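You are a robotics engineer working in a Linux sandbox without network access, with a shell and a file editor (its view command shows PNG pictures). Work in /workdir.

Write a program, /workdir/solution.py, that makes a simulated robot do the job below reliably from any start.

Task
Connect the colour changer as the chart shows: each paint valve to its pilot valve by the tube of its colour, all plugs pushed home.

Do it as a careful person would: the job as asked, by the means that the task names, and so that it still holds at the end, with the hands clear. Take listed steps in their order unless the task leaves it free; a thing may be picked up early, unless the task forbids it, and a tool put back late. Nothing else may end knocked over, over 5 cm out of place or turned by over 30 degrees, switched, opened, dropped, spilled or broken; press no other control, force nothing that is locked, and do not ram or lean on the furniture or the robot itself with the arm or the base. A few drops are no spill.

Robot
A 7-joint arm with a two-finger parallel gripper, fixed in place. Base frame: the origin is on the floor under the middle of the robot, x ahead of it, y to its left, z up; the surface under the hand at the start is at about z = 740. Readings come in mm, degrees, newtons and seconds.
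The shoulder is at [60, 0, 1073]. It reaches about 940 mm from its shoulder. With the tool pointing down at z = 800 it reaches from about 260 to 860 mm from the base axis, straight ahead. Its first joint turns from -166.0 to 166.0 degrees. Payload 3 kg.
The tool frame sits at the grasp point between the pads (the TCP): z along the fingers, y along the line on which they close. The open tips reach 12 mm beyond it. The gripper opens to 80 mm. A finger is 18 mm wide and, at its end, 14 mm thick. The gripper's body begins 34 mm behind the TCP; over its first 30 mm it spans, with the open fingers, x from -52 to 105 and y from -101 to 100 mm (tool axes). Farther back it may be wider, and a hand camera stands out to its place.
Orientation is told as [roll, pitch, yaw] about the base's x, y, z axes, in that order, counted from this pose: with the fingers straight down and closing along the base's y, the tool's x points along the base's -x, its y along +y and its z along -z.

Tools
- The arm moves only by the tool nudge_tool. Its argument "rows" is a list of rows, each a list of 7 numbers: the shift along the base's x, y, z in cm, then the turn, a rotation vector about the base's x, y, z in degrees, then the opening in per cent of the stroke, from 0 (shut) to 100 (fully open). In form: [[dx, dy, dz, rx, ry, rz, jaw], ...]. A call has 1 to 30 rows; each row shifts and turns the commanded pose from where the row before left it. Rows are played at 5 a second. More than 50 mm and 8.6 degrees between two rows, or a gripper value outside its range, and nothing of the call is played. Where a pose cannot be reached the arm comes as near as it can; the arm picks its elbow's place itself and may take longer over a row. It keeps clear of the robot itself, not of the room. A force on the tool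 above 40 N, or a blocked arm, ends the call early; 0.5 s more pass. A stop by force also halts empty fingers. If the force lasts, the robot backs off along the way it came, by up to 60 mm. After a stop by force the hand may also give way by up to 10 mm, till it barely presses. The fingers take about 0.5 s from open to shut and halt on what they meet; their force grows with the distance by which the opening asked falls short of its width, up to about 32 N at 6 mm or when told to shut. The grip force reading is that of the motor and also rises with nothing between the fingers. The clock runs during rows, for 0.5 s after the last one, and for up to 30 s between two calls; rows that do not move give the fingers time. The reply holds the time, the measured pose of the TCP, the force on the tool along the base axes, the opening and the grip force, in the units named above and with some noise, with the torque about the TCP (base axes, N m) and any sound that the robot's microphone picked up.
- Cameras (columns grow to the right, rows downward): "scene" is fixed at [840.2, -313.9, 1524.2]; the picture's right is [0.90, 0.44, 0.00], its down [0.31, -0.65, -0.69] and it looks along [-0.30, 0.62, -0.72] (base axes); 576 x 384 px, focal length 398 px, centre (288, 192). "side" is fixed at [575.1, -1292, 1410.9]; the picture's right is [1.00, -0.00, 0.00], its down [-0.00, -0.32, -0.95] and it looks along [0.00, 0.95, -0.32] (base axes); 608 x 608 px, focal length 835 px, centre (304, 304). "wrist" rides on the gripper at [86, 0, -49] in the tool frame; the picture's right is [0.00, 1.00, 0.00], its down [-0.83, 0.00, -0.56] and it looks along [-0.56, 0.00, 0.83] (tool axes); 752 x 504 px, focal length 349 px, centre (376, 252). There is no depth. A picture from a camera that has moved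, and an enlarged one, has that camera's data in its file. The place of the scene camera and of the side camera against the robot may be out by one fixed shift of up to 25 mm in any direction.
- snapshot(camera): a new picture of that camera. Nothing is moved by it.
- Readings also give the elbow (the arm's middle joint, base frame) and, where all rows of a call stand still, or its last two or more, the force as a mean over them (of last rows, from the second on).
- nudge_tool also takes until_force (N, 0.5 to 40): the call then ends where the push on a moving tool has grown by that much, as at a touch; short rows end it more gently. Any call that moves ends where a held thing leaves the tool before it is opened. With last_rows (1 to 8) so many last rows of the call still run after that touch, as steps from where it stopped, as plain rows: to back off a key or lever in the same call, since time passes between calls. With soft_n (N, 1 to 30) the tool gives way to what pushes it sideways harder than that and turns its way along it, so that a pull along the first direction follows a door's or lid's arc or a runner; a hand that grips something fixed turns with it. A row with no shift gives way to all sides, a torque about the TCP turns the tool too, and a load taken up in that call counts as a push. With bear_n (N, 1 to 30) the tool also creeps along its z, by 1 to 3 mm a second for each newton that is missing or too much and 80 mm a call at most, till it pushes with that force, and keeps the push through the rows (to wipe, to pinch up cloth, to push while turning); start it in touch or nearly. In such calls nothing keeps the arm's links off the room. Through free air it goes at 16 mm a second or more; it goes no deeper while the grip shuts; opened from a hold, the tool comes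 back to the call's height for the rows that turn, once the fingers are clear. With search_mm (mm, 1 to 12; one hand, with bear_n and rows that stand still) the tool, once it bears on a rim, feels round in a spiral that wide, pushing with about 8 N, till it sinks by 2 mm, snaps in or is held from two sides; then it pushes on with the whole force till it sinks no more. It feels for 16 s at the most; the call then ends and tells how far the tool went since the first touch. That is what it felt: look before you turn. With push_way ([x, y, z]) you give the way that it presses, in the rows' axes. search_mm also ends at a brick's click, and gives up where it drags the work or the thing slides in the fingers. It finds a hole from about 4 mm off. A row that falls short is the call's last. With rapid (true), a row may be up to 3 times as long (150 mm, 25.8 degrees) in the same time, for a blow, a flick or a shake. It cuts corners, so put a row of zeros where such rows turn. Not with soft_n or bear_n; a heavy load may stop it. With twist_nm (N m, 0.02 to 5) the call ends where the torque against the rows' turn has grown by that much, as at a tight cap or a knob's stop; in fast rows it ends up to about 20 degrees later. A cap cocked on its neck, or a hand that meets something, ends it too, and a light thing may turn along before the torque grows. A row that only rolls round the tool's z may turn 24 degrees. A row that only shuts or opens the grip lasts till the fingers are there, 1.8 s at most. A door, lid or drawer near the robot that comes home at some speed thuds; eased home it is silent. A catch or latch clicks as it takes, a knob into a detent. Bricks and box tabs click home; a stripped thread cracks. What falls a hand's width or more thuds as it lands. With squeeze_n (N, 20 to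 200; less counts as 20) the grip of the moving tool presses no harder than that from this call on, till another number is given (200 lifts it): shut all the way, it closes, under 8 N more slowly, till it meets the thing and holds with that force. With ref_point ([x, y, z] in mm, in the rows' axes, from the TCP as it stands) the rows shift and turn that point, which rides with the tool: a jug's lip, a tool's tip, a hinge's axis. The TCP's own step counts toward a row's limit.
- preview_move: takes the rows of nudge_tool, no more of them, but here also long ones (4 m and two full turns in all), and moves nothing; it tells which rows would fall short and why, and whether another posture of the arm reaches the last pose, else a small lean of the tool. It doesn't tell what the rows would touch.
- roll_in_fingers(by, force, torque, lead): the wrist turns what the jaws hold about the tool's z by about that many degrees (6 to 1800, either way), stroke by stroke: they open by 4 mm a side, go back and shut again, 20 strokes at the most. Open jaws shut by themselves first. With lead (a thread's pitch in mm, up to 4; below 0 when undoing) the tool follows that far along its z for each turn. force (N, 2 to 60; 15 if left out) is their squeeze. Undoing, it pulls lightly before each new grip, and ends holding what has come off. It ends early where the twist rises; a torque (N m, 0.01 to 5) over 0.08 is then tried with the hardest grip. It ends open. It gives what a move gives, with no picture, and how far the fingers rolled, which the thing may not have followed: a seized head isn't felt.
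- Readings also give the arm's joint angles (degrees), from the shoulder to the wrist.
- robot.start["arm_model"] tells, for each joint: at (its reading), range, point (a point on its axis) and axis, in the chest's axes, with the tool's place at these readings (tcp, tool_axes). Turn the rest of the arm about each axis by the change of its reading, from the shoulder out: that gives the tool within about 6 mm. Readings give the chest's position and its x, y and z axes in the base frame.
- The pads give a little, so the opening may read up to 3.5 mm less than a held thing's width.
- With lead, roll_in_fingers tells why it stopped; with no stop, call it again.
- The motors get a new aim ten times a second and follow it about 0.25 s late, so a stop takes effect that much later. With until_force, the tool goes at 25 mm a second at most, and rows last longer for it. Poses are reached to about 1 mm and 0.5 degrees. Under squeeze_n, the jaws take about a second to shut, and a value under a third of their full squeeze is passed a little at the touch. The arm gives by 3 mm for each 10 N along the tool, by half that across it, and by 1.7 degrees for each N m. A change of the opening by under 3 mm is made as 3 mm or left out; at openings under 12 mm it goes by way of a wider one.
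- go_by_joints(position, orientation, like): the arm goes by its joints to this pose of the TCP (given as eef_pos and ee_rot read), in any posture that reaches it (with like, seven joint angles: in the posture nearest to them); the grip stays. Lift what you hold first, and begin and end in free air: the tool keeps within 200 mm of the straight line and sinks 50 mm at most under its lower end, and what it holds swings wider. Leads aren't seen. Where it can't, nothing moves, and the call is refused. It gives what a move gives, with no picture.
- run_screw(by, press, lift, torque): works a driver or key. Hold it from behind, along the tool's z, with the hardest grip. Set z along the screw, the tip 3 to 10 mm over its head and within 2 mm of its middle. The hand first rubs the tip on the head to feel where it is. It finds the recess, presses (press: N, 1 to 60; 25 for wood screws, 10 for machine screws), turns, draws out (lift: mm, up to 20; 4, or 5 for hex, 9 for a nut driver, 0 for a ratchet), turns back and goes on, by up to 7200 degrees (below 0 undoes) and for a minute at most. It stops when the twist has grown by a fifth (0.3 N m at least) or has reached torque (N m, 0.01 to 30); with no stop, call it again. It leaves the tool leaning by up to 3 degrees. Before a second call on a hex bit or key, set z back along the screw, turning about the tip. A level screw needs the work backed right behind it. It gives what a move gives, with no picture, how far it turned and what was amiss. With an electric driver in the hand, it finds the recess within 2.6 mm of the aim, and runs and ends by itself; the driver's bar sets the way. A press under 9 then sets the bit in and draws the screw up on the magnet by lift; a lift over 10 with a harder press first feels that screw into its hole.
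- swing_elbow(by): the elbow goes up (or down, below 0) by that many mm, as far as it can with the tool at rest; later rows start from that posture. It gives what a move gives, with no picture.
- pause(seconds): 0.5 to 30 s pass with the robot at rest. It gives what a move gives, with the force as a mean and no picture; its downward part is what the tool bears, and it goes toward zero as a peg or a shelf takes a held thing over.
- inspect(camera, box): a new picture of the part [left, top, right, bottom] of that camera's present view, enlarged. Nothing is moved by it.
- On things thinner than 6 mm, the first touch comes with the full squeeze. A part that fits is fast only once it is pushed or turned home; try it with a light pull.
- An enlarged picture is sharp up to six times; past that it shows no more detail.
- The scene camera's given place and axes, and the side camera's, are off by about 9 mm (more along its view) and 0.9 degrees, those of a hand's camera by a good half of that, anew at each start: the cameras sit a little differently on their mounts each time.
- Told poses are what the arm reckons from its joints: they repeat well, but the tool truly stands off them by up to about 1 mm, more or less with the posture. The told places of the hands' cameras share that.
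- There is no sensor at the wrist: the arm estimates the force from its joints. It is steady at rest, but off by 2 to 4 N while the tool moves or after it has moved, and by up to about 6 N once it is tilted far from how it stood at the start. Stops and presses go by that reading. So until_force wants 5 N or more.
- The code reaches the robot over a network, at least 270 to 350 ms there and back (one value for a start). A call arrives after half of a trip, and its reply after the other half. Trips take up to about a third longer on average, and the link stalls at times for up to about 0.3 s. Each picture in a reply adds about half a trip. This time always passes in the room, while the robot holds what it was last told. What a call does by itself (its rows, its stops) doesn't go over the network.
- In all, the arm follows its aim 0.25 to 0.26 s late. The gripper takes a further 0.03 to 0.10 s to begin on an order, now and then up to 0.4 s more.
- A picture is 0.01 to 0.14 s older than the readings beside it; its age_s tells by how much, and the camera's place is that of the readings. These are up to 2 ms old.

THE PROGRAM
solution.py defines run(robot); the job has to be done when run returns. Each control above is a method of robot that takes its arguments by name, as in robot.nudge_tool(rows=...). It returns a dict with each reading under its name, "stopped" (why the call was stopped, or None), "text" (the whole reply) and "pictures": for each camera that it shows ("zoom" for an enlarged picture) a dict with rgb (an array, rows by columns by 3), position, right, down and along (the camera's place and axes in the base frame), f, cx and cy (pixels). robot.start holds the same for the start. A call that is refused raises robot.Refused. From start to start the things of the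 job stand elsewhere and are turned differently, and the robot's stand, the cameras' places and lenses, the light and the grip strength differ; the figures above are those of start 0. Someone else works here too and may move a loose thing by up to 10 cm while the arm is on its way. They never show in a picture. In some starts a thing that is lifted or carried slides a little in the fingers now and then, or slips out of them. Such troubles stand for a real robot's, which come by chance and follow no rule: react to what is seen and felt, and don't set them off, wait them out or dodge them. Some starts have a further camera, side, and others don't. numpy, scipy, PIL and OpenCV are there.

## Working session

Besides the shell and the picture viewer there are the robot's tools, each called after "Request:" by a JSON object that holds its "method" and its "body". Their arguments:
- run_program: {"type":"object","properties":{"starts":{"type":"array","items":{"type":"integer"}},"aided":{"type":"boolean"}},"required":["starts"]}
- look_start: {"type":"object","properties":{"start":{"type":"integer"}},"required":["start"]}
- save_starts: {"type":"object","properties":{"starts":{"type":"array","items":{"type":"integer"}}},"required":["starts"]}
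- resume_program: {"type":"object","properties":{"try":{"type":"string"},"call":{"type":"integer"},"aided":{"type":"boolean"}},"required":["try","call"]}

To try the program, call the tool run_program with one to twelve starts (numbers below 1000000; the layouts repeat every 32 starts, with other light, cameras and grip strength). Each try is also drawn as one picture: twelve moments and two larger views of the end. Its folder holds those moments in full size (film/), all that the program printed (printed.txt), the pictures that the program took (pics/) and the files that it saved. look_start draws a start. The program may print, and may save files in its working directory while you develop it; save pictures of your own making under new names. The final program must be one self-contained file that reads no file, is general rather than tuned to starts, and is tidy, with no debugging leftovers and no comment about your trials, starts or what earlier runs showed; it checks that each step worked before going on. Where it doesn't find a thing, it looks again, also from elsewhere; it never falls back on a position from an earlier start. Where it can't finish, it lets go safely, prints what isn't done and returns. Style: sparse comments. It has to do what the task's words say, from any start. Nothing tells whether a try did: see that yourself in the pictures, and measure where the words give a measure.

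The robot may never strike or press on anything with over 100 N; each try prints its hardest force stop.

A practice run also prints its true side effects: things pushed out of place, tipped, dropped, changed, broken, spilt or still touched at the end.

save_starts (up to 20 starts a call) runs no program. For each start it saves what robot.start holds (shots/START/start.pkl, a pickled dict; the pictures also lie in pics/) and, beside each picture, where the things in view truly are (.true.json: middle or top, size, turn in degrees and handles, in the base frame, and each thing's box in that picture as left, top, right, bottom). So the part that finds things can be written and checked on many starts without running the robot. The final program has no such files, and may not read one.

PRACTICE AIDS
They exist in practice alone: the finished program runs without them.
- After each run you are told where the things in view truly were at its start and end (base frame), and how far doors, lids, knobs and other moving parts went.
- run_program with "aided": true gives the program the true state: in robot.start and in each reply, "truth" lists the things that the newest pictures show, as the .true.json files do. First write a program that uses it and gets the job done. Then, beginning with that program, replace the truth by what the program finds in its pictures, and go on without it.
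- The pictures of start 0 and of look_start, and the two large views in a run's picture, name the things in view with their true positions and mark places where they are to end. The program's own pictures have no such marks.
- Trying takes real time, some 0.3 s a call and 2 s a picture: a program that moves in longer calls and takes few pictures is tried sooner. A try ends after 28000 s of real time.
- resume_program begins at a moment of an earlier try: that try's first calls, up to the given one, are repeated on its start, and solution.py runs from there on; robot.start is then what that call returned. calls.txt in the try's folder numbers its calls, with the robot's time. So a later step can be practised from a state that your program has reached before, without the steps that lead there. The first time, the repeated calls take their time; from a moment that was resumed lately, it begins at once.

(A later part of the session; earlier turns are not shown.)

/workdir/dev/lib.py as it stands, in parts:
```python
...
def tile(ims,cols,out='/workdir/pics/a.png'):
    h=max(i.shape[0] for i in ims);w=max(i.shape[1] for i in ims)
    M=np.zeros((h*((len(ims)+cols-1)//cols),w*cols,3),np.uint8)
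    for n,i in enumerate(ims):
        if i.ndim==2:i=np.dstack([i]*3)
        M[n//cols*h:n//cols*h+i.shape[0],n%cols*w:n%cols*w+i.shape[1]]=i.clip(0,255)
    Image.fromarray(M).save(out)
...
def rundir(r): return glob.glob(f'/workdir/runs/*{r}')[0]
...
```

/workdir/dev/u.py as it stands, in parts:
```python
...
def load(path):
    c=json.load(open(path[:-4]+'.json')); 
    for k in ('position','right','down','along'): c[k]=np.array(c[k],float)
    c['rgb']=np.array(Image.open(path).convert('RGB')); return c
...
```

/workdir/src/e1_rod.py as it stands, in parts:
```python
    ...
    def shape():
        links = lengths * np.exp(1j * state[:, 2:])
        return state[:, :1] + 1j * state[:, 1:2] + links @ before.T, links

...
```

View /workdir/pics/b.png

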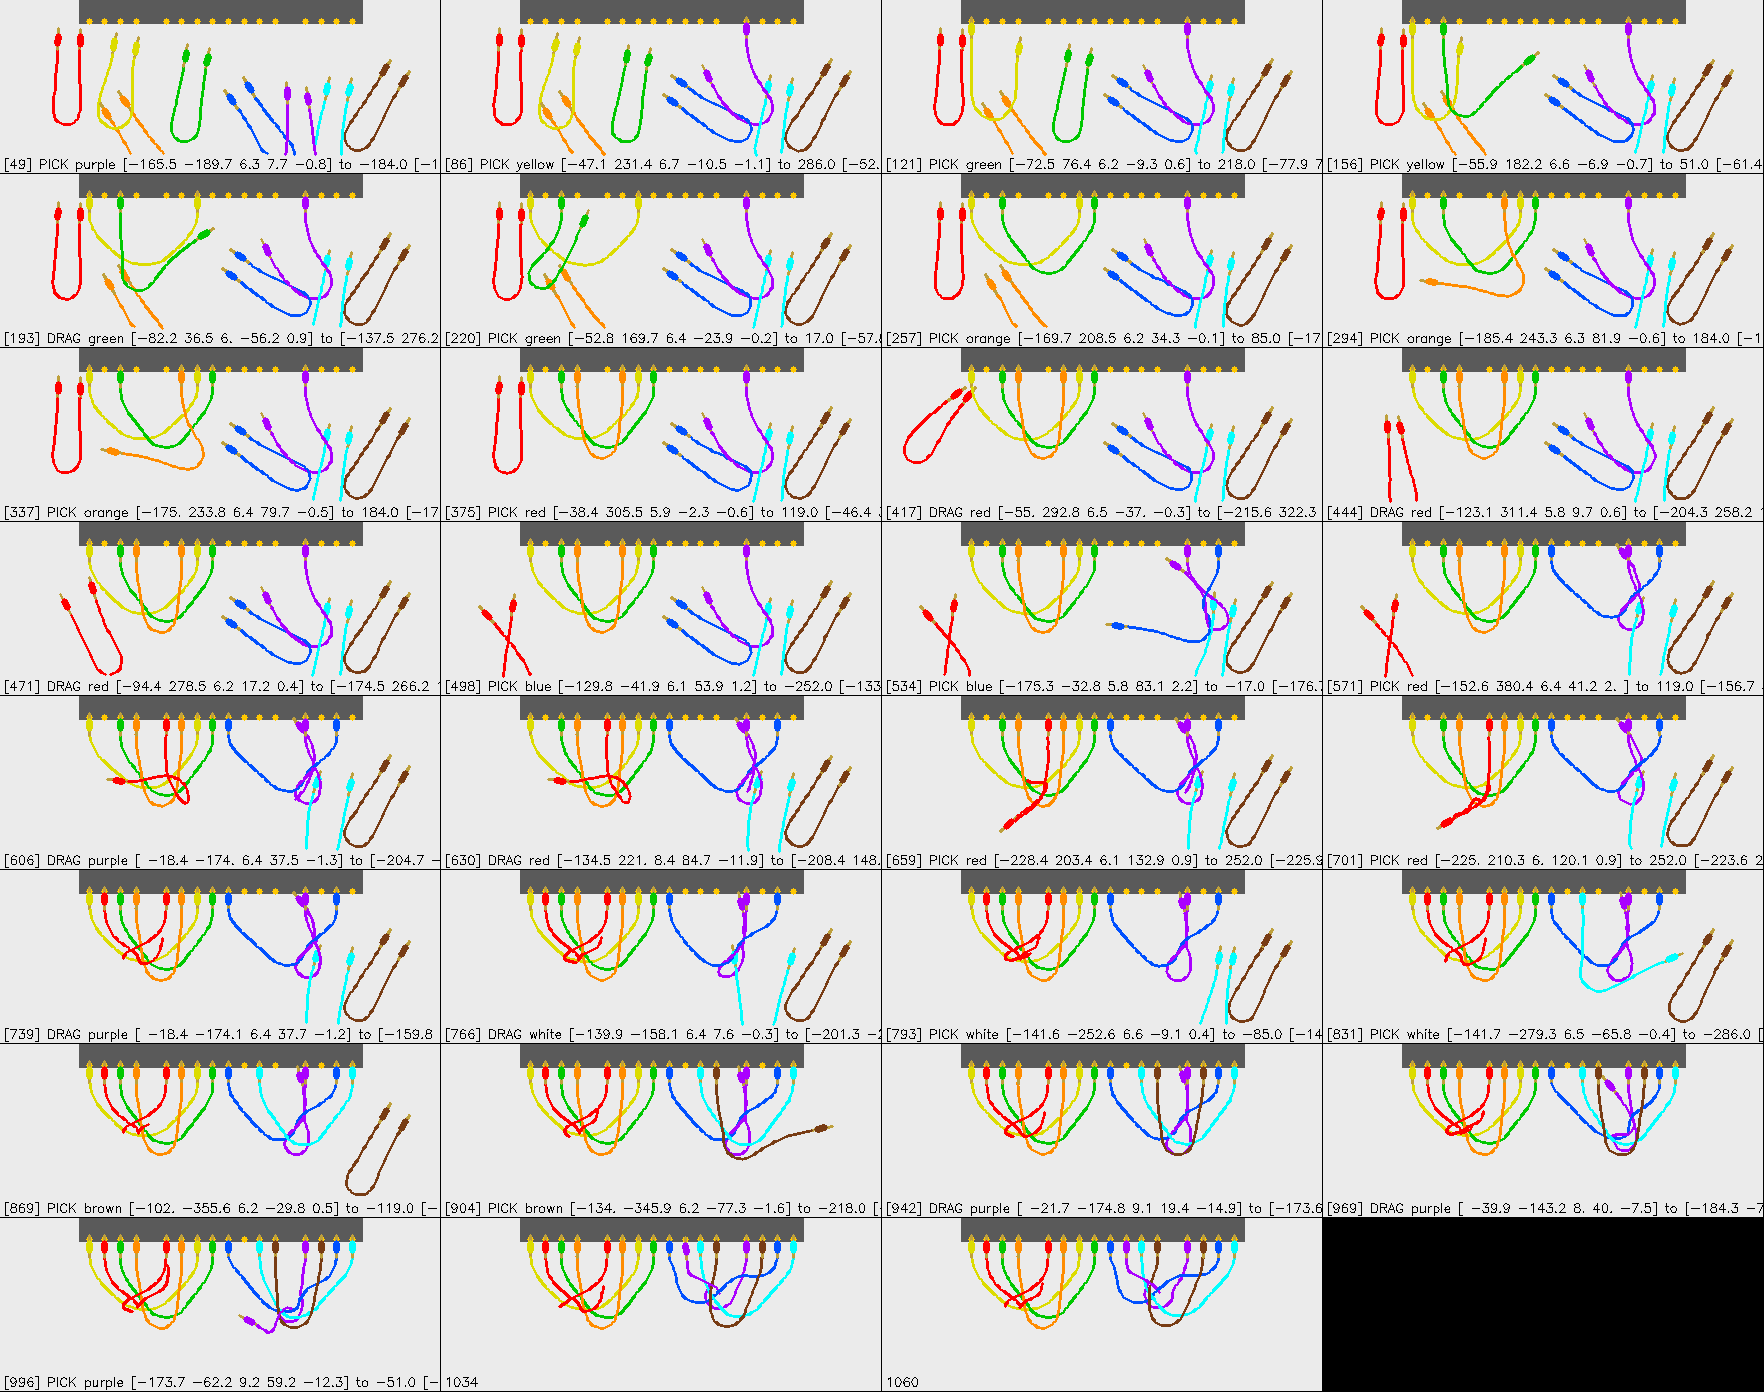

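View /workdir/pics/a.png

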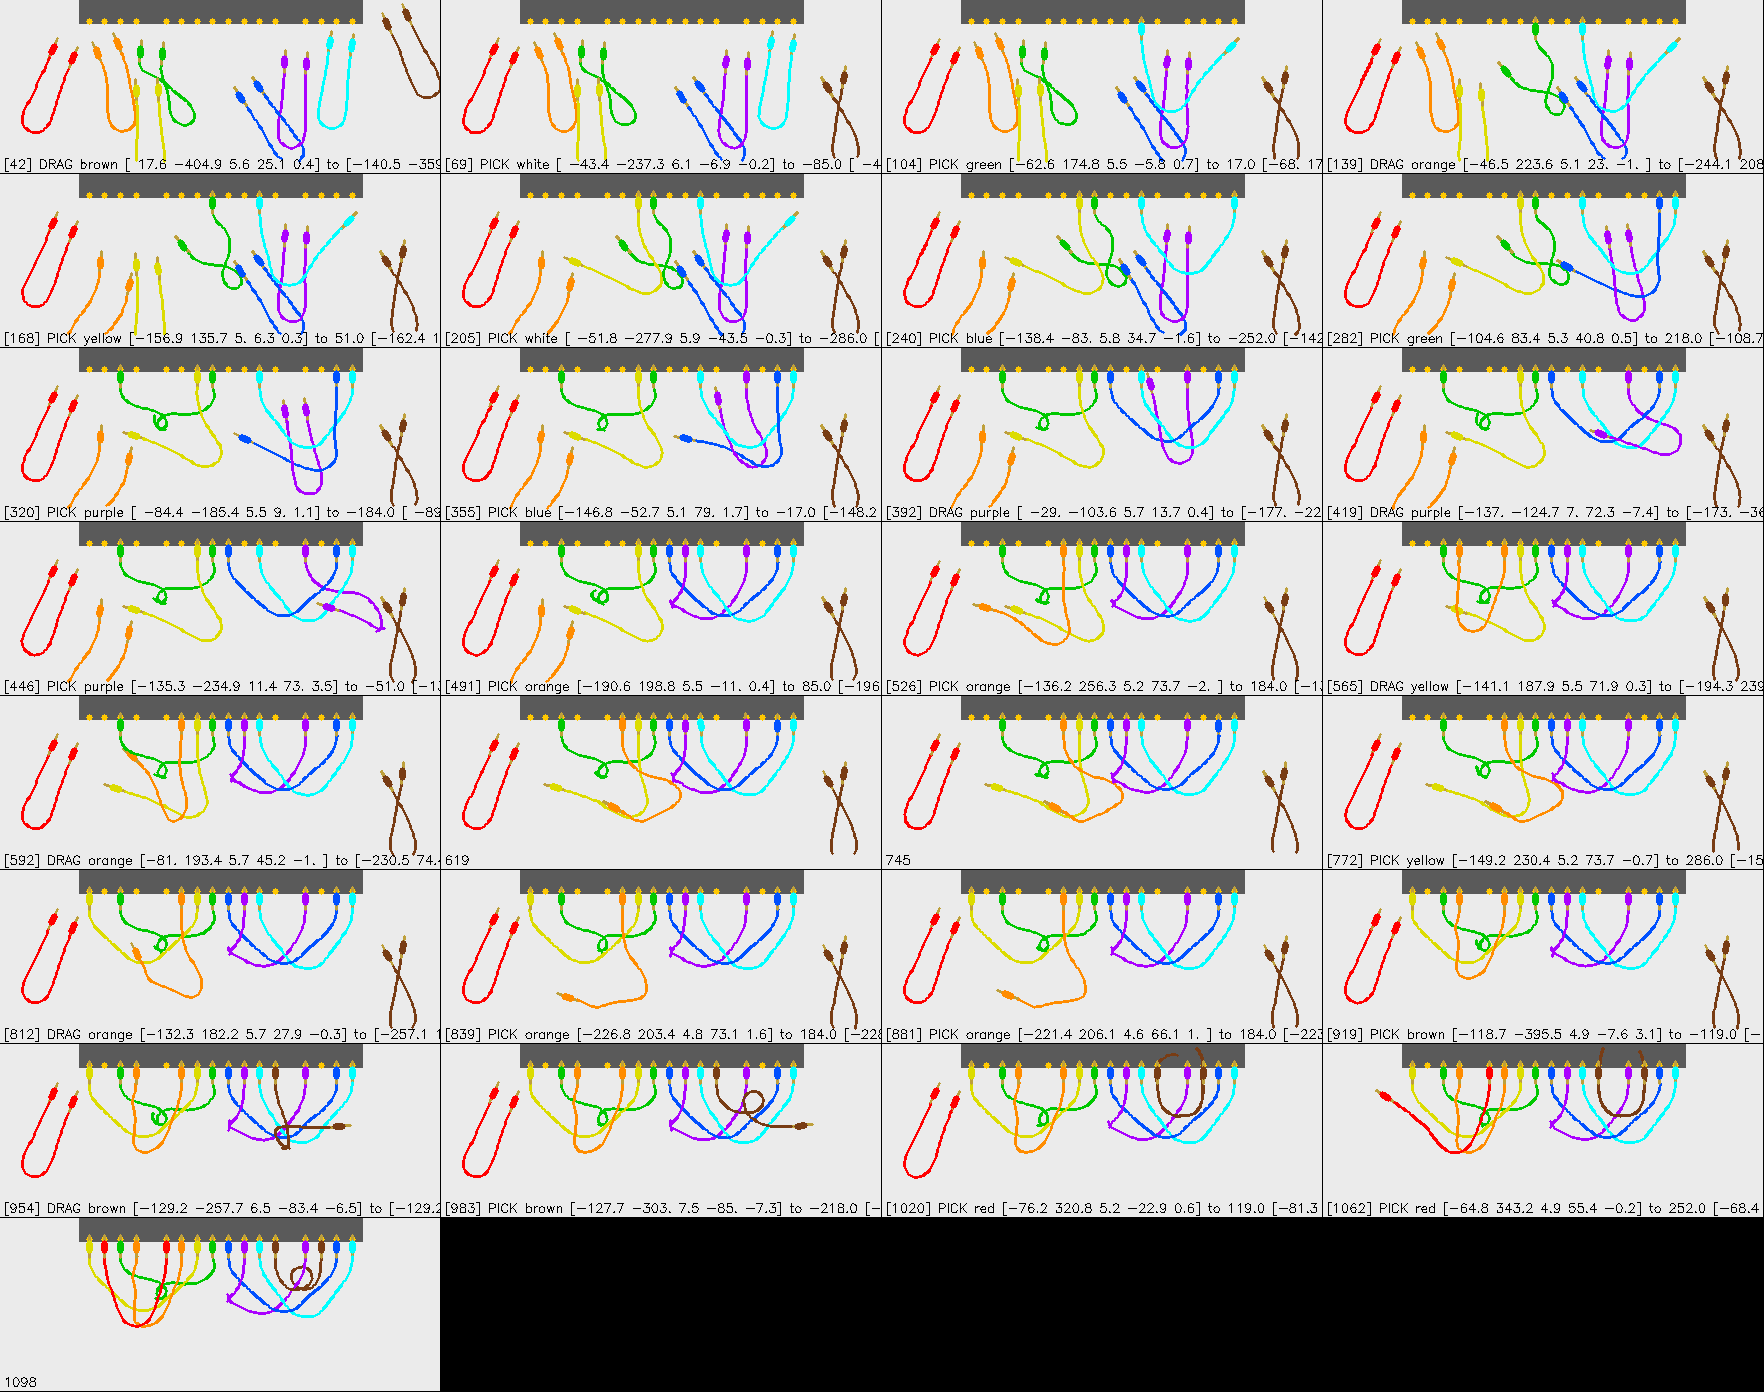

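```bash
cd /workdir && f(){ awk -v a=$2 -v b=$3 '$1>=a && $1<=b' runs/$1/trace.txt | sed -E "s/'stops so far: ([0-9]+), the hardest at ([0-9]+) N'/S\1:\2/; s/ +/ /g; s/; the commanded.*//" | cut -c1-230; echo; }; f 010_start5 565 580; grep -E "^\[5(6[5-9]|7[0-9])\]" runs/010_start5/log.txt | grep -v plan; f 010_start0 847 862; grep -E "^\[8(4[7-9]|5[0-9])\]" runs/010_start0/log.txt | grep -v plan; cat > dev/tr.sh <<'E'
#!/bin/bash
awk -v a=$2 -v b=$3 '$1>=a && $1<=b' /workdir/runs/$1/trace.txt | sed -E "s/'stops so far: ([0-9]+), the hardest at ([0-9]+) N'/S\1:\2/; s/ +/ /g; s/; the commanded.*//; s/the force on the tool //" | cut -c1-230
awk -F'[][]' -v a=$2 -v b=$3 '$2>=a && $2<=b' /workdir/runs/$1/log.txt | grep -v plan | sed -E 's/ +/ /g'
E
chmod +x dev/tr.sh; grep -n "passed its limit" runs/010_start6/trace.txt | sed -E "s/ +/ /g; s/\(the readings.*//" | cut -c1-260
```

```text
566 946.6 [-153. 148.5 149.7] [ 0. 0.1 67.9] F [-0.8 1.1 1.6] w 79.9 [ 53. 11. 8. 134. -3. 35. -50.] [S2:40]
567 948.2 [-153.5 148.4 77.3] [-0.1 0.1 67.9] F [-0.1 -0.6 2.4] w 79.9 [ 56. 21. 4. 134. -4. 25. -49.] [S2:40]
569 950.2 [-153.5 148.4 77.3] [-0.1 0.1 67.9] F [-0.1 -0.6 2.4] w 12.6 [ 56. 21. 4. 134. -4. 25. -49.] [S2:40]
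570 953.7 [-155.4 149.5 11.9] [-0.1 0.1 67.9] F [-0.1 0.6 3.4] w 12.6 [ 57. 31. 3. 132. -6. 17. -47.] [S2:40]
571 955.1 [-155.5 149.3 11.9] [ 0.2 -0.2 67.9] F [-0.6 0.8 3.3] w 2.9 [ 56. 31. 4. 132. -6. 17. -48.] [S2:40]
572 959.1 [-170.1 192.4 34.2] [ 0.1 -0.4 67.7] F [ 5.9 -1.5 1.4] w 2.9 [ 60. 27. 5. 133. -6. 19. -42.] [S2:40, "stopped in row 5: the force on the tool changed by as much as was asked
573 960.6 [-169.9 191.3 16.6] [ 0. -0.5 67.6] F [10. -1.7 3.6] w 2.9 [ 60. 30. 5. 132. -7. 17. -42.] [S2:40]
574 963.1 [-165.1 190.4 19. ] [-0.2 -0.6 67.3] F [ 6.6 -1.9 2.4] w 12.6 [ 60. 30. 5. 132. -7. 18. -42.] [S2:40]
575 964.7 [-166.3 188.8 76.8] [ 0. -0.3 67.7] F [11.2 -2.2 -1.3] w 11.5 [ 58. 21. 7. 134. -5. 25. -43.] [S2:40]
576 966.0 [-161.8 184.7 127.7] [-0.5 -0.3 67.2] F [ 29.1 -6.6 -15.1] w 7.6 [ 56. 14. 8. 135. -4. 31. -44.] [S2:40]
577 968.8 [-135.4 390.1 197.1] [ 0. 12.8 0.3] F [-0.8 0.5 1.5] w 79.9 [75. 30. 5. 95. 5. 66. 32.] ['heard: pop', S2:40]
579 971.0 [-65.5 284.2 204.3] [ 0.6 28.8 0.7] F [-0.3 0.4 1.5] w 79.9 [64. 42. 4. 72. 8. 92. 21.] [S2:40]

[565] survey 16 seated 11 latched 11
[565] DRAG yellow [-141.1  187.9    5.5   71.9    0.3] to [-194.3  239.    68. ] [-154.3  149.    12.7] 68.0 0.0 True cost 3.35 0.21
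[568] hover tube 1.0 1.09
[570] down [-0.2  0.1 -0.8] [-0.1  0.6  3.4]
[571] shut 2.9
[572] shifted [-170.1  192.4   34.2] [ 5.9 -1.5  1.4] 2.9
848 1567.1 [-148.1 296.6 150.4] [ 0.1 -0.2 -32.2] F [-1.6 -1. 0.6] w 79.9 [ 59. 17. -5. 126. 2. 37. 40.] [S1:40]
849 1568.8 [-147.9 296.5 82.7] [ 0. -0.1 -32.2] F [-1.1 -0.1 0.6] w 79.9 [ 58. 25. -4. 126. 3. 29. 39.] [S1:40]
851 1571.0 [-147.9 296.4 82.6] [ 0. -0.1 -32.2] F [-1.1 -0.1 0.5] w 11.8 [ 58. 25. -4. 126. 3. 29. 39.] [S1:40]
852 1574.6 [-147.7 297.4 16. ] [ 0. 0. -32.2] F [-1.9 -0.8 4.6] w 12.2 [ 57. 35. -2. 123. 4. 22. 39.] [S1:40]
853 1576.2 [-147.8 297.1 16. ] [ -0.1 0. -32.6] F [-1.6 -0.9 3.8] w 3.0 [ 57. 35. -3. 123. 4. 22. 39.] [S1:40]
854 1582.6 [-118.8 354.5 74.5] [ -0.1 -0.1 -32.7] F [ 4.4 -5.4 -1.6] w 2.2 [ 62. 31. -2. 116. 2. 32. 46.] [S1:40, "stopped in row 8: the force on the tool changed by as much as was asked
855 1586.0 [-119.6 355.1 26.8] [ 0. -0.1 -32.6] F [ 2.3 -4.7 2.1] w 2.2 [ 61. 37. -2. 115. 2. 28. 46.] [S1:40, "stopped in row 2: the force on the tool changed by as much as was asked
856 1587.1 [-119.6 355.7 27.8] [ 0. -0.2 -32.7] F [ 3. -5.6 1.9] w 2.2 [ 61. 37. -2. 115. 2. 28. 46.] [S1:40]
857 1588.8 [-119.5 354.2 85.7] [ -0.1 -0.1 -32.8] F [ 7.2 -9.6 -4.7] w 2.2 [ 61. 30. -2. 117. 2. 34. 46.] [S1:40]
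858 1590.1 [-117.7 345.8 126.1] [ -0.4 0.1 -33.2] F [ 17.6 -18.8 -18.1] w 2.2 [ 61. 25. -2. 117. 1. 38. 46.] [S1:40]
859 1593.0 [-133. 372.2 198.8] [ 0.2 12.6 0.1] F [-1.8 -1.8 -0.6] w 79.9 [ 56. 22. 5. 107. 2. 63. 15.] ['heard: pop', S1:40]
861 1596.1 [-64.4 267.5 205.9] [-0.1 28.2 -0.2] F [ 0.2 -1.5 0.6] w 79.9 [48. 42. 2. 72. 1. 94. 5.] [S1:40]

[847] survey 16 seated 5 latched 5
[847] DRAG red [-80.2 252.2   7.2 -37.3  -7. ] to [-107.7  387.6  -32.3] [-147.7  297.6   17.2] -32.33 0.0 True cost 3.87 0.56
[850] hover tube 1.0 -0.15
[852] down [ 0.1 -0.1 -1.1] [-1.9 -0.8  4.6]
[853] shut 3.0
[854] shifted [-118.8  354.5   74.5] [ 4.4 -5.4 -1.6] 2.2
144:211 418.6 [-154.6 -392.5 14.8] [ 0. 0.1 65.3] F [-2.3 1.3 1.1] w 12.8 [ -5. 48. 1. 97. -2. 36. -112.] ['stops so far: 1, the hardest at 40 N', 'stopped in row 2: the force on the tool passed its limit at 40 N 
205:300 578.1 [-86.9 98.9 17. ] [ 0.3 -25.2 19.9] F [-1. -1. 2.] w 17.7 [ 40. 33. 10. 124. 120. 3. -137.] ['stops so far: 2, the hardest at 40 N', 'stopped in row 2: the force on the tool passed its limit at 40 N 
221:317 606.3 [-22.4 318.9 118. ] [ 12. -36.6 7.9] F [-3.8 -1.1 2.2] w 79.2 [ 71. 29. 0. 113. 130. 1. -115.] ['stops so far: 3, the hardest at 40 N', 'stopped: the force on the tool passed its limit at 40 N 
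235:340 649.3 [-67.3 -35. 17.3] [ 0. -25.2 21.7] F [-1. -0.4 0.6] w 18.4 [ 1. 40. 33. 128. 58. -4. -101.] ['stops so far: 4, the hardest at 40 N', 'stopped in row 2: the force on the tool passed its limit at 40 N 
428:604 1098.8 [-209.5 111.6 14.4] [ 0.1 0.2 -29.1] F [-0.7 0. 2.3] w 28.3 [ 50. 21. -2. 154. 11. 4. 21.] ['stops so far: 5, the hardest at 40 N', 'stopped in row 2: the force on the tool passed its limit at 40 N 
447:632 1149.3 [-119.3 221.8 14.3] [ 0. -0.1 32.1] F [ 1.4 -0.3 2.3] w 11.8 [ 58. 29. 1. 136. -1. 15. -18.] ['stops so far: 6, the hardest at 40 N', 'stopped in row 1: the force on the tool passed its limit at 40 N 
464:658 1199.3 [-167.7 6.2 17. ] [ -0.2 -25.3 -23.5] F [1.9 0.2 2.5] w 17.6 [ -26. 38. 45. 141. -129. 26. 112.] ['stops so far: 7, the hardest at 40 N', 'stopped in row 2: the force on the tool passed its limit at 40 N 
491:695 1264.5 [-203.4 196.2 17.1] [ 0. -25. 31.6] F [-2.3 -0.9 1.3] w 17.7 [ 80. 25. -16. 143. 138. 16. -146.] ['stops so far: 8, the hardest at 40 N', 'stopped in row 2: the force on the tool passed its limit at 40 N 
534:749 1354.8 [ -4.5 259.4 120.5] [ 13.4 -31.6 -13.3] F [-5.4 0.9 3.5] w 79.6 [ 67. 32. 2. 109. 127. -10. -98.] ['stops so far: 9, the hardest at 60 N', 'stopped: the force on the tool passed its limit at 60 N 
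```

```bash
cd /workdir && grep cal runs/010_start6/log.txt | tail -2; for s in 0 5 12 18 25; do grep cal runs/010_start$s/log.txt | tail -1; done; dev/tr.sh 010_start6 294 322; dev/tr.sh 010_start6 743 751; cat src/g_setup.py src/b_fixture.py; python3 - <<'E'
import pickle
s=pickle.load(open('/workdir/shots/6/start.pkl','rb'))
print(s['arm_model'])
E
```

```text
[17] cal 7 [557.4 348.6 739.   45.1] [ 0.5 -0.   5.  -0.2 -0.4 -0.3] 0.27
[19] cal 12 [557.7 348.8 739.   45.1] [ 0.3  0.2  5.1 -0.2 -0.4 -0.3] 0.26
[15] cal 11 [700.3 346.6 739.9  45. ] [  3.5   2.3 -12.2   0.4  -0.2  -0.5] 0.19
[18] cal 14 [524.  452.9 741.2  44.9] [ 9.9 -7.  -5.2 -0.   0.2  0. ] 0.29
[23] cal 10 [522.9 381.7 739.6  45. ] [-0.3  4.1 -3.6 -0.1  0.2  0.4] 0.22
[15] cal 12 [663.8 451.7 740.4  45. ] [-5.  -2.  -2.6  0.2 -0.5  0.3] 0.42
[15] cal 12 [700.7 347.2 741.3  45. ] [ 6.2  4.8 -6.8  0.1  0.2  0.4] 0.23
294 558.4 [ -81. -370.7 210.8] [-5.2 23.5 0.1] F [-1. 1.6 0.3] w 79.6 [ 17. 46. -15. 67. -8. 82. -39.] [S1:40]
296 569.9 [-111.8 90.7 148.9] [ 0. -24.8 20.2] F [-2.4 -0.6 2. ] w 79.6 [ 28. 7. 22. 147. 63. 4. -78.] [S1:40]
297 572.3 [-112.7 90.1 74.1] [ 0. -24.8 20.1] F [-1.6 0.4 1.1] w 79.6 [ 29. 22. 22. 135. 105. -1. -123.] [S1:40]
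299 574.4 [-112.7 90.1 74.1] [ 0.1 -24.8 20.1] F [-1. 0.4 1.3] w 17.7 [ 29. 22. 22. 135. 105. -1. -123.] [S1:40]
300 578.1 [-86.9 98.9 17. ] [ 0.3 -25.2 19.9] F [-1. -1. 2.] w 17.7 [ 40. 33. 10. 124. 120. 3. -137.] [S2:40, 'stopped in row 2: passed its limit at 40 N (the readings are from after the stop)
301 579.5 [-86.9 98.9 16.9] [ 0.3 -25.2 19.9] F [-1.1 -1.3 1.8] w 11.5 [ 40. 33. 10. 124. 120. 3. -137.] [S2:40]
302 582.8 [-70.1 218.3 74.3] [ 0.2 -25. 0.4] F [ 0.1 -0.6 1.2] w 11.5 [ 67. 32. 0. 116. 134. -12. -115.] [S2:40]
303 584.0 [-44.6 218.3 64.9] [ 0.1 -25. 0.3] F [-0.3 0. 0.4] w 11.5 [ 61. 36. 5. 110. 132. -15. -116.] [S2:40]
304 585.8 [-44.3 217.4 37.7] [ 0.1 -25. 0.3] F [-0.6 0.8 -0.8] w 11.5 [ 66. 39. -0. 110. 131. -11. -113.] [S2:40]
306 587.8 [-40.7 217.7 50. ] [ 0.1 -25. 0.3] F [0.4 0.9 1. ] w 11.5 [ 63. 38. 4. 109. 130. -14. -113.] [S2:40]
307 589.2 [-35.9 218. 50.1] [ 0.1 -24.9 0.3] F [0.8 0.1 0. ] w 11.5 [ 61. 39. 5. 108. 130. -14. -114.] [S2:40]
308 590.7 [-35.6 216.4 49.9] [ 0.1 -25. 0.3] F [0.4 1.3 0.8] w 11.5 [ 61. 39. 5. 108. 130. -14. -114.] [S2:40]
309 592.9 [-25.2 216.8 50.5] [ 0.1 -24.8 0.2] F [-7.2 0.7 1.5] w 11.5 [ 58. 40. 9. 105. 129. -17. -115.] [S2:40]
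310 595.2 [-18.7 216.8 50.6] [ -0.1 -24.1 -0.1] F [-30.3 -2.3 2.1] w 11.5 [ 54. 42. 13. 102. 128. -20. -116.] ['heard: snap', S2:40]
311 596.7 [-19. 216.8 50.2] [ 0.2 -25. 0.2] F [ 0.6 -0.2 -2.9] w 11.5 [ 56. 41. 10. 104. 128. -17. -115.] [S2:40]
312 598.1 [-20. 216.5 50.3] [ 0.1 -25.2 0.2] F [ 7. -0.8 -4.2] w 11.5 [ 57. 41. 9. 105. 128. -17. -114.] [S2:40]
313 599.2 [-20. 216.5 50.4] [ 0.1 -24.9 0.2] F [-3.5 -0.3 -3. ] w 11.5 [ 56. 41. 10. 104. 127. -18. -114.] [S2:40]
314 600.5 [-18.9 216.1 51.5] [ 0.1 -24.9 0.2] F [ 0.1 -1.4 -0.4] w 18.6 [ 56. 41. 11. 104. 127. -18. -115.] [S2:40]
315 602.1 [-45. 216.4 107.1] [ 0. -24.9 0.2] F [-0.6 1.3 1.1] w 18.6 [ 51. 32. 17. 111. 129. -21. -116.] [S2:40]
316 603.8 [-67.5 253.6 130.1] [ -0.1 -15.7 -0.1] F [ 0.4 -0.6 1.1] w 79.3 [ 59. 34. 7. 100. 164. -33. -148.] ['out of reach, approached as far as the arm can: row 2 (row 2: joint 5, 6 at its end (1 is at the shoulder); short by 30
317 606.3 [-22.4 318.9 118. ] [ 12. -36.6 7.9] F [-3.8 -1.1 2.2] w 79.2 [ 71. 29. 0. 113. 130. 1. -115.] [S3:40, 'stopped: passed its limit at 40 N (the readings are from after the stop)
318 607.8 [-22.6 318.7 118.1] [ 12.1 -36.5 8.2] F [-2.1 -0.6 -0.1] w 79.2 [ 71. 29. 0. 113. 129. 1. -114.] [S3:40]
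320 612.9 [-61. 264.8 205.5] [-0.1 28.3 0.3] F [-0.4 0.6 1.1] w 79.3 [ 99. 36. -48. 97. 28. 89. -4.] [S3:40]
321 615.7 [-62. 264.1 205.9] [ 0. 28.2 0.1] F [-2.1 0.1 0.3] w 79.3 [49. 27. 12. 99. 2. 82. 15.] [S3:40]
322 617.1 [-62. 264.2 205.9] [ 0. 28.2 0.1] F [-2.3 0.1 0.5] w 79.3 [49. 27. 12. 99. 2. 82. 15.] [S3:40]
[295] survey 16 seated 2 latched 2
[295] PICK green [-81.4 102. 6.1 20.1 1. ] to 218.0 [-86.6 100.1 15.7] 20.11 25.0 False cost 0.02 0.02
[298] hover [ 2.2 1.1 -0.9 0. 0.1] 0.26 0.92 0.61
[300] down [-0.3 -1.4 1.3] [-1. -1. 2.]
[301] shut 11.5
[305] held [ 0.2 1.3 -1.1 0.4 -0.9] 0.6 11.5 [0.4, 0.5, -0.9, 0.5]
[305] hole 0.97 [0.2 0.1]
[309] entry [ 5.5 0.1 -0.1] -7.64
[310] push [-18.7 216.8 50.6] [-30.3 -2.3 2.1] {'snap'}
[312] pull [-0.8 -0.2 -0.2] 7.0 0.64 True {'snap'}
743 1345.1 [-18.1 284.9 50.3] [ 0.1 -25. -0. ] F [-0.9 0.6 1.6] w 11.7 [ 66. 45. 6. 96. 137. -22. -118.] [S8:40]
744 1346.6 [-19. 284.9 50.4] [ 0.1 -25.2 -0.1] F [ 7.8 -0.2 -1.4] w 11.7 [ 66. 45. 6. 96. 137. -21. -117.] [S8:40]
745 1347.6 [-19. 284.9 50.5] [ 0. -25. -0.] F [-4.7 0.1 2.3] w 11.7 [ 66. 45. 6. 96. 137. -22. -117.] [S8:40]
746 1349.2 [-17.5 285. 50.3] [ 0. -25. -0.] F [-1.5 0.1 1. ] w 18.8 [ 66. 45. 7. 96. 137. -22. -118.] [S8:40]
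747 1350.7 [-42.3 285. 104.3] [ 0. -25. -0.] F [-1.1 0.6 2.1] w 18.8 [ 64. 36. 10. 103. 137. -24. -117.] [S8:40]
748 1352.2 [-62.4 302.3 123.8] [ 0.3 -17.6 0.3] F [ 0.8 -0.6 1.4] w 80.0 [ 67. 36. 3. 96. 164. -33. -144.] ['out of reach, approached as far as the arm can: row 2 (row 2: joint 5, 6 at its end (1 is at the shoulder); short by 30.0
749 1354.8 [ -4.5 259.4 120.5] [ 13.4 -31.6 -13.3] F [-5.4 0.9 3.5] w 79.6 [ 67. 32. 2. 109. 127. -10. -98.] [S9:60, 'stopped: passed its limit at 60 N (the readings are from after the stop)
750 1356.3 [ -4.9 259.1 120.6] [ 13.6 -31.7 -12.9] F [-6.5 1. 3. ] w 79.6 [ 66. 31. 2. 110. 127. -9. -98.] [S9:60]
[744] pull [-0.6 -0.2 -0.4] 7.78 -0.92 True {'snap'}
def find_changer(arm):
    """Sets the work frame roughly and returns a wrist picture of the whole changer."""
    base = np.array([0, 0, BENCH_Z, 0])

    def pictures():
        start = arm.robot.start["pictures"]
        yield from (start[name] for name in ("wrist", "scene", "side") if name in start)
        for bearing in (45, 0, -45, 80):
            arm.frame = base
            yield arm.picture_from(430 * heading(bearing) + 330 * UP, tool_axes(bearing, 10))
            yield arm.robot.snapshot(camera="scene")["pictures"]["scene"]

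    for picture in pictures():
        for confirmed in (False, True):
            score, x, y, yaw = guess_changer(View(picture, base))
            if score < 8:
                break
            arm.frame = np.array([x, y, BENCH_Z, yaw])
            if confirmed:
                return picture
            picture = arm.picture_from(np.array([-130, 0, 220]), tool_axes(0, 12))
    raise GiveUp("the colour changer was not found")


def calibrate(arm, overview):
    """Refines the work frame and the camera mount from several views of the sockets."""
    stations = [([-100, 0, 140], (0, 20, 0)), ([-120, 230, 110], (-30, 20, 0)),
                ([-90, 200, 130], (0, 8, 20)), ([-80, 20, 100], (0, 25, 0)),
                ([-110, -150, 130], (0, 18, -20)), ([-130, -180, 110], (28, 22, 0))]
    sightings, error = [], np.inf

    def add(picture, reach):
        view = arm.view(picture)
        rings = find_rings(view, reach)
        if len(rings) < 3:
            return error
        points, seen = map(np.array, zip(*rings))
        sightings.append((picture, points, view.project(seen)))
        arm.frame, arm.mount, misfit = adjust(sightings, arm.frame, arm.mount)
        LOG("cal", len(rings), arm.frame, arm.mount, round(misfit, 2))  # DEV
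        return misfit

    add(overview, 15)
    for lift in (0, 25):
        for pos, angles in stations:
            error = add(arm.picture_from(pos + lift * UP, tool_axes(*angles)), 12)
        if len(sightings) >= 6 and error < 1.5:
            return
    raise GiveUp("the sockets could not be measured")


def changer_height(points, margin=0.0):
    """Height of the valve blocks, and of the chart behind them, under each point."""
    x, y = points[..., 0] + margin, abs(points[..., 1]) - margin
    height = np.where(x > 14, 117.0, np.where((x > 5) & (y > 160), 110.0, 73.0))
    height = np.maximum(height * (x < 75 + 2 * margin), np.minimum((x - 60) * 1.75, 290))
    return height * ((x > 0) & (y < 307))


def guess_changer(view):
    """Best (score, x, y, yaw) for the rows of coloured caps and labels between dark blocks."""
    hue, sat, val = cv2.split(cv2.cvtColor(blur(view.rgb, 0.7) / 255, cv2.COLOR_RGB2HSV))
    step, pad = 5.0, 70
    xs, ys = np.arange(-200, 1200, step), np.arange(-1100, 1100, step)

    def level(mask, z):
        return np.pad(blur(view.sample(mask, grid(xs, ys, z)), 0.8), pad)

    marks = []
    for y, centre in zip(PAINT_Y, HUES.values()):
        mask = (abs(wrap(hue - centre)) < (13 if centre < 90 else 28)) & (sat > 0.35) & (val > 0.15)
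        marks += [(level(mask, CAP_Z), CAP_X, y), (level(mask, LABEL_Z), 0, y)]
    dark = 0.25 * level((val < 0.5 * np.percentile(val, 80)) & (sat < 0.35), 20)
    marks += [(dark, 0, y) for y in PILOT_Y]
    best = (0.0, 0.0, 0.0, 0.0)
    for yaw in np.arange(-120, 120, 2.0):
        total, turn = 0, turn_z(yaw)[:2, :2]
        for image, x, y in marks:
            i, j = np.rint(turn @ [x, y] / step).astype(int) + pad
            total = total + image[i:i + len(xs), j:j + len(ys)]
        i, j = np.unravel_index(total.argmax(), total.shape)
        best = max(best, (total[i, j], xs[i], ys[j], yaw))
    return best


def peak(scores):
    """Height and sub-cell place of a score map's maximum, counted from the map's middle."""
    i, j = np.array(np.unravel_index(scores[1:-1, 1:-1].argmax(), np.array(scores.shape) - 2)) + 1
    fine = [0.5 * (a - c) / min(a - 2 * b + c, -1e-6)
            for a, b, c in (scores[i - 1:i + 2, j], scores[i, j - 1:j + 2])]
    if max(np.abs(fine)) > 1:
        return 0.0, np.zeros(2)
    return scores[i, j], np.array([i, j]) + fine - (np.array(scores.shape) - 1) / 2


def find_rings(view, reach, ys=SOCKET_Y):
    """The sockets' brass rings as (expected point, point seen on the blocks' face)."""
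    cell = 0.25
    span = np.arange(-11, 11.1, cell)
    radius = np.hypot(*np.meshgrid(span, span))
    template = blur((radius > 5.75) & (radius < 8.5), 2.5)
    span = np.arange(-11 - reach, 11.1 + reach, cell)
    found = []
    for y in ys:
        points = grid(0, y + span, SOCKET_Z + span)
        if view.shows(points).all():
            patch = view.sample(view.rgb, points)
            scores = cv2.matchTemplate(patch[..., 0] - patch[..., 2], template, cv2.TM_CCOEFF_NORMED)
            score, shift = peak(scores)
            if score > 0.8:
                centre = np.array([0, y, SOCKET_Z])
                found.append((centre, centre + np.r_[0, shift * cell]))
    return found


def adjust(sightings, frame, mount):
    """Fits the work frame and the wrist camera's mounting error to ring sightings."""
    def misfit(x):
        errors = [(View(picture, x[:4], x[4:]).project(points) - pixels).ravel()
                  for picture, points, pixels in sightings]
        return np.concatenate(errors + [x[4:7] / 8, x[7:] / 0.8, [(x[2] - BENCH_Z) / 10]])

    fit = least_squares(misfit, np.r_[frame, mount], loss="soft_l1")
    return fit.x[:4], fit.x[4:], np.sqrt(np.mean(fit.fun[:-7] ** 2))


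{'at': [71.99, -23.57, 14.01, 139.46, 6.16, 63.4, 81.88], 'range': [[-164.0, 164.0], [-99.0, 99.0], [-164.0, 164.0], [6.0, 174.0], [-164.0, 164.0], [-33.0, 179.0], [-209.0, 119.0]], 'point': [[60.0, 0.0, 0.0], [60.0, 0.0, 0.0], [20.9, -120.2, 289.6], [24.6, -44.2, 321.6], [68.0, 333.9, 224.5], [68.0, 333.9, 224.5], [80.2, 421.4, 117.8]], 'axis': [[0.0, 0.0, 1.0], [-0.951, 0.3091, 0.0], [-0.1236, -0.3802, 0.9166], [-0.9913, 0.0889, -0.0968], [0.123, 0.8874, -0.4444], [-0.9906, 0.137, -0.0006], [0.0011, 0.0036, -1.0]], 'slides': [False, False, False, False, False, False, False], 'tcp': [80.3, 421.8, 17.8], 'tool_axes': [[-1.0, -0.0043, -0.0012], [-0.0043, 1.0, 0.0036], [0.0011, 0.0036, -1.0]]}
```

```bash
cd /workdir && for s in 0 5 6 12 25; do echo == $s; grep -E "PICK [a-z]|held|entry|search|push|FAILED|NO SNAP|PRESS" runs/010_start$s/log.txt | sed -E 's/ +/ /g' | awk '/PICK [a-z]/{if(bad)print buf; buf=$0; bad=0; next} /search|FAILED|NO SNAP/{bad=1} /PRESS/{n++} {if (!/PRESS/ || bad) buf=buf "\n   " $0} END{if(bad)print buf}' | cut -c1-150 | head -48; done
```

```text
== 0
[803] PICK yellow [-185.4 96.7 9.4 -23.9 -16.4] to 51.0 [-190.3 98.9 19.6] -23.88 25.0 False cost 3.31 3.31
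   [813] held [ 0.1 0.1 0.6 -0.3 -8.5] 0.47 11.8 [-8.5, 2.7, 9.8, 11.6]
   [816] entry [0.1 0.4 1.1] -3.89
   [819] held [ 0.1 -0. 0.6 -0.4 -7.4] 0.52 11.8 [-7.4, -7.2, 1.1, -1.5]
   [822] entry [-0. 0.5 0.5] -2.48
   [823] search [4. 2.5 8.2] -11.45
   [824] ENTER FAILED 11.8 None
   [901] PRESS orange [-12.7 85.5 39. -0.6 0.5]
   [906] push [-19.5 84.8 47.6] [-7.3 0.9 2.9] set()
   [907] push [-19.4 84.8 47.4] [-6.4 0.9 2.6] set()
   [912] PRESS yellow [-12.7 286.5 38.6 0.6 0.5]
   [917] push [-19.5 286.6 48. ] [-4.2 0.6 2.5] set()
   [918] push [-19.2 286.6 48. ] [-5.7 0.6 1.4] set()
   [923] PRESS green [-13.6 218.4 39.3 -0.3 1.9]
   [928] push [-19.4 218.1 47.5] [-4.2 -0.3 1.9] set()
   [929] push [-19.6 218.1 47.3] [-5.5 -0.7 3.3] set()
   [934] PRESS purple [ -12.9 -184.2 38.9 0.5 1.1]
   [939] push [ -20.1 -184.3 47.7] [-5.7 3. 1.9] set()
   [940] push [ -19.5 -184.2 48.1] [-3.6 3.2 3.1] set()
   [995] PICK FAILED
   [1069] PICK FAILED
[1251] PICK green [-246.3 129.7 7.5 -91.5 11. ] to 17.0 [-246.8 135. 15.7] -71.52 25.0 False cost 2.53 2.53
   [1261] held [ 0.1 -0.5 2.5 0. 9.2] 0.57 11.8 [9.2, 9.1, 30.1, 5.8]
   [1265] entry [ 2.6 -0.2 0.6] -1.7
   [1268] held [ 0.1 -0.3 2.3 0.6 9.5] 0.55 11.5 [9.6, 9.5, 29.7, 6.1]
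   [1272] entry [ 2.2 -0.1 0. ] -1.63
   [1273] search [4.8 0.7 2.2] -0.57
   [1274] push [-24.3 17.8 45.2] [-3.6 0.2 0.8] set()
   [1275] push [-24.2 17.7 45.2] [-5.6 0.6 1.3] set()
   [1278] NO SNAP
   [1299] PRESS green [-16.3 17.5 38.1 -0.9 4.3]
   [1304] push [-22.4 17.2 47.6] [-1.6 1.6 -0.1] set()
   [1305] push [-20. 17. 47.7] [ 4.2 -0.5 0.3] {'snap'}
   [1388] PICK FAILED
[1616] PICK blue [-76. -34.2 5.5 48. 0.1] to -17.0 [-80. -38. 15.7] 37.98 25.0 False cost 0.15 0.15
   [1626] held [0.1 0.1 1.2 0.1 5.2] 0.69 11.8 [5.2, 5.2, 20.1, 5.2]
   [1629] entry [5.5 0.2 0.6] -6.79
   [1630] push [-22.3 -17.1 46.6] [-5.4 -0.4 1.7] set()
   [1631] push [-21.6 -17. 46.8] [-2.8 0.1 2. ] set()
   [1634] NO SNAP
   [1652] PRESS blue [-16.2 -16.8 38.4 -0.1 3.4]
   [1657] push [-20.9 -17.1 47.9] [-5.7 0.8 1.1] {'snap'}
== 5
[446] PICK purple [-135.3 -234.9 11.4 73. 3.5] to -51.0 [-138.8 -242.2 20.2] 32.99 25.0 False cost 3.31 3.31
   [456] held [ 0.1 -0.2 -0.7 -0.3 -1.4] 0.36 11.5 [-1.4, -1.3, -9.6, -1.3]
   [460] entry [ 3.6 0. -1.1] -0.07
   [463] held [ 0.1 0. -0.5 0.2 1.6] 0.38 11.5 [1.7, 1.6, -10.1, 1.6]
   [466] entry [3.8 0.3 0.2] -1.62
   [467] search [ 4.6 -1. 0.9] -2.69
   [468] push [-19.1 -51.5 49.1] [-1.9 -0.8 0.5] {'snap'}
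[839] PICK orange [-226.8 203.4 4.8 73.1 1.6] to 184.0 [-228.7 198.3 15.7] 63.09 25.0 False cost 0.51 0.51
   [849] held [ 0.1 -0.2 -0.7 -1.4 -6.9] 0.57 11.5 [-0.3, -0.2, -0.3, -6.9]
   [852] entry [-0.2 0.2 0.5] -2.62
   [855] held [ 0.1 0.2 -0.7 -1.4 -5.7] 0.57 11.5 [0.7, 0.7, -5.7, 0.7]
   [858] entry [-0.3 0.9 0.3] -3.39
   [859] search [ 0.9 1.4 -0.2] -7.77
   [860] ENTER FAILED 11.9 None
== 6
[136] PICK brown [-114.3 -273.6 6.4 16.5 1.1] to -119.0 [-118.7 -276.3 15.7] 56.47 25.0 False cost 2.03 2.03
   [146] held [ 0. 0.8 0.6 0.6 -0.5] 0.26 11.7 [3.6, 3.9, -0.5, -4.7]
   [149] entry [ 1. -0.4 -0.2] 0.43
   [152] held [ 0. -0.7 2.7 -0.5 -1.2] 0.16 11.7 [2.5, 4.2, -1.2, 0.6]
   [156] entry [ 0.3 -0.4 0. ] 0.07
   [157] search [ 2.1 -2.2 2.7] -7.21
   [158] ENTER FAILED 11.7 None
[233] PICK brown [-161. -195.6 6.1 57.5 1.2] to -119.0 [-164.2 -200.1 15.7] 47.54 25.0 False cost 0.24 0.24
   [243] held [ 0.1 1.3 -1.6 -0.7 0.6] 0.51 11.7 [0.6, 0.6, 0.5, 0.6]
   [247] entry [ 6.2 0.1 -0.1] -7.63
   [248] push [ -17.5 -120.2 50.2] [-30.2 6.9 7.2] {'snap'}
   [278] PICK FAILED
[794] PICK orange [-222.9 133.4 6.6 -84.7 -2.8] to 85.0 [-224. 138.7 15.7] -64.74 25.0 False cost 0.92 0.92
   [804] held [ 0.1 1.1 -1.4 -0.6 -0.5] 0.47 11.7 [-0.6, -0.5, -2.5, 0.3]
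   [808] entry [-5.7 -0.7 -0.2] 2.2
   [811] held [ 0.1 1. -1.6 0.2 -0.6] 0.44 11.7 [-0.6, -0.7, -3.4, -0.8]
   [814] entry [-5.5 -0.5 0.2] 0.7
   [815] search [-3.6 -0.5 -0.3] -5.38
   [816] ENTER FAILED 11.5 None
== 12
[294] PICK orange [-185.4 243.3 6.3 81.9 -0.6] to 184.0 [-186.8 238. 15.7] 61.88 25.0 False cost 0.75 0.75
   [304] held [-0. -0.5 0.8 -0.2 -5.6] 0.48 11.5 [-4.1, -5.6, -5.7, -2.9]
   [308] entry [ 2.5 -0.3 -0.3] -2.26
   [311] held [-0. -0.1 1. -0.6 -6.8] 0.45 11.5 [-3.2, -3.1, -6.8, -3.6]
   [314] entry [ 2.3 -0.2 -0.5] -0.85
   [315] search [ 3.6 -1.7 0.5] -8.63
   [316] ENTER FAILED 11.5 None
[375] PICK red [-38.4 305.5 5.9 -2.3 -0.6] to 119.0 [-46.4 307.1 15.7] -42.26 25.0 False cost 2.69 2.69
   [385] held [ 0. 0.4 1.2 -0.3 2.9] 0.44 11.5 [2.9, 3.0, 3.0, 3.0]
   [388] entry [ 0.7 0.1 -0.3] -1.41
   [391] held [ 0. 0.4 1.5 -1. 3.8] 0.43 11.5 [3.8, 3.8, 3.9, 3.9]
   [394] entry [ 0.6 -0. 0.3] -0.85
   [395] search [ 3.3 -0.4 4.4] -2.69
   [396] ENTER FAILED 11.5 None
[571] PICK red [-152.6 380.4 6.4 41.2 2. ] to 119.0 [-156.7 376.8 15.7] 41.23 25.0 False cost 0.12 0.12
   [581] held [0.1 0.2 0.6 0.2 1.9] 0.63 11.5 [1.9, 1.9, 1.9, 1.9]
   [584] entry [6.4 0.2 0.5] -8.2
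   [585] push [-18.4 119. 48.1] [-31.8 0.1 7.5] {'snap'}
   [614] PICK FAILED
[659] PICK red [-228.4 203.4 6.1 132.9 0.9] to 252.0 [-225.9 198.9 15.7] 92.94 25.0 False cost 3.39 3.39
   [669] held [ 0. -0.5 1.3 1.2 1.2] 0.37 11.5 [1.3, 1.2, 30.5, -1.9]
   [672] entry [-0. 0.1 0.1] 1.41
   [675] held [ 0.1 -0. 1.5 -1.3 2.8] 0.4 11.5 [2.8, 3.1, 33.0, 16.1]
   [678] entry [-1.6 0. -0.2] -2.76
   [679] search [ 1.3 -1.2 3.1] -4.6
   [680] ENTER FAILED 11.5 None
[996] PICK purple [-173.7 -62.2 9.2 59.2 -12.3] to -51.0 [-176.8 -66.7 19.1] 49.19 25.0 False cost 2.12 2.12
   [1006] held [ 0.1 -0.3 -0.4 0.6 -7.9] 0.71 11.8 [-7.9, -7.6, -1.0, -7.7]
   [1009] entry [ 4.4 -0.3 0.8] -2.12
   [1010] push [-23.7 -51.2 53.1] [-1.3 -0.3 0.8] set()
   [1011] push [-23.4 -51.3 53.3] [-6. 0.2 3.7] set()
   [1014] NO SNAP
   [1034] PRESS purple [-17.5 -52.9 40.3 4.3 0.9]
   [1039] push [-18.5 -50.9 48.7] [-0.5 -0.5 1. ] {'snap'}
== 25
[582] PICK red [ 15.5 384.6 6. 27.9 -0.3] to 119.0 [ 10.4 383.4 15.7] -12.11 25.0 False cost 1.58 1.58
   [592] held [ 0.1 1.3 -0.3 -0.2 -0.5] 0.42 11.5 [-1.0, -1.1, -0.5, -0.2]
   [595] entry [ 2. 0.3 -0.6] -0.42
   [598] held [ 0.1 1. -0.1 -0.5 2.4] 0.41 11.5 [1.9, 2.0, 2.4, 2.0]
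   [602] entry [1.3 0.3 0.2] -1.77
   [603] search [2.5 1.2 3.5] 0.14
   [604] ENTER FAILED 11.5 None
[625] PICK red [ 21.9 384.3 6. 9. -0. ] to 119.0 [ 16.5 384.5 15.7] -21.0 25.0 False cost 1.58 1.58
   [635] held [0.1 0.3 0.6 0.8 0.8] 0.36 11.5 [0.8, 0.8, 0.8, 0.8]
   [638] entry [1.6 0.4 0.1] 0.0
   [641] held [ 0. -0.1 1.9 -0.3 6.8] 0.42 11.5 [2.3, 2.3, 6.8, 2.4]
   [645] entry [-5.1 0.1 -0.3] 8.49
   [646] search [ 4. -0.6 4. ] 0.43
   [647] ENTER FAILED 11.5 None
```

```bash
cd /workdir/dev && cat > zm.py <<'E'
from lib import *
ims=[]
for a in sys.argv[1:]:
    r,c=a.split(':');f=glob.glob(rundir(r)+f'/pics/*{int(c):03d}_zoom.png')
    f=[x for x in f if int(os.path.basename(x).split('_')[0])==int(c)][0]
    im=np.array(Image.open(f).convert('RGB'));h,w=im.shape[:2];im=np.ascontiguousarray(im[:,w//2-210:w//2+210])
    cv2.putText(im,a,(5,20),0,0.6,(255,0,255),2);ims.append(im)
tile(ims,4)
E
ls ../runs/010_start18/pics | sed -n 30,36p; python3 zm.py 010_start18:101 010_start18:945 010_start5:849 010_start0:813 010_start0:1626 010_start6:804 010_start12:304 010_start12:1006
```

```text
031_wrist.png
033_wrist.json
033_wrist.png
035_wrist.json
035_wrist.png
038_wrist.json
038_wrist.pngTraceback (most recent call last):
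  File "/workdir/dev/zm.py", line 5, in <module>
    f=[x for x in f if int(os.path.basename(x).split('_')[0])==int(c)][0]
      ~~~~~~~~~~~~~~~~~~~~~~~~~~~~~~~~~~~~~~~~~~~~~~~~~~~~~~~~~~~~~~~~^^^
IndexError: list index out of range
```

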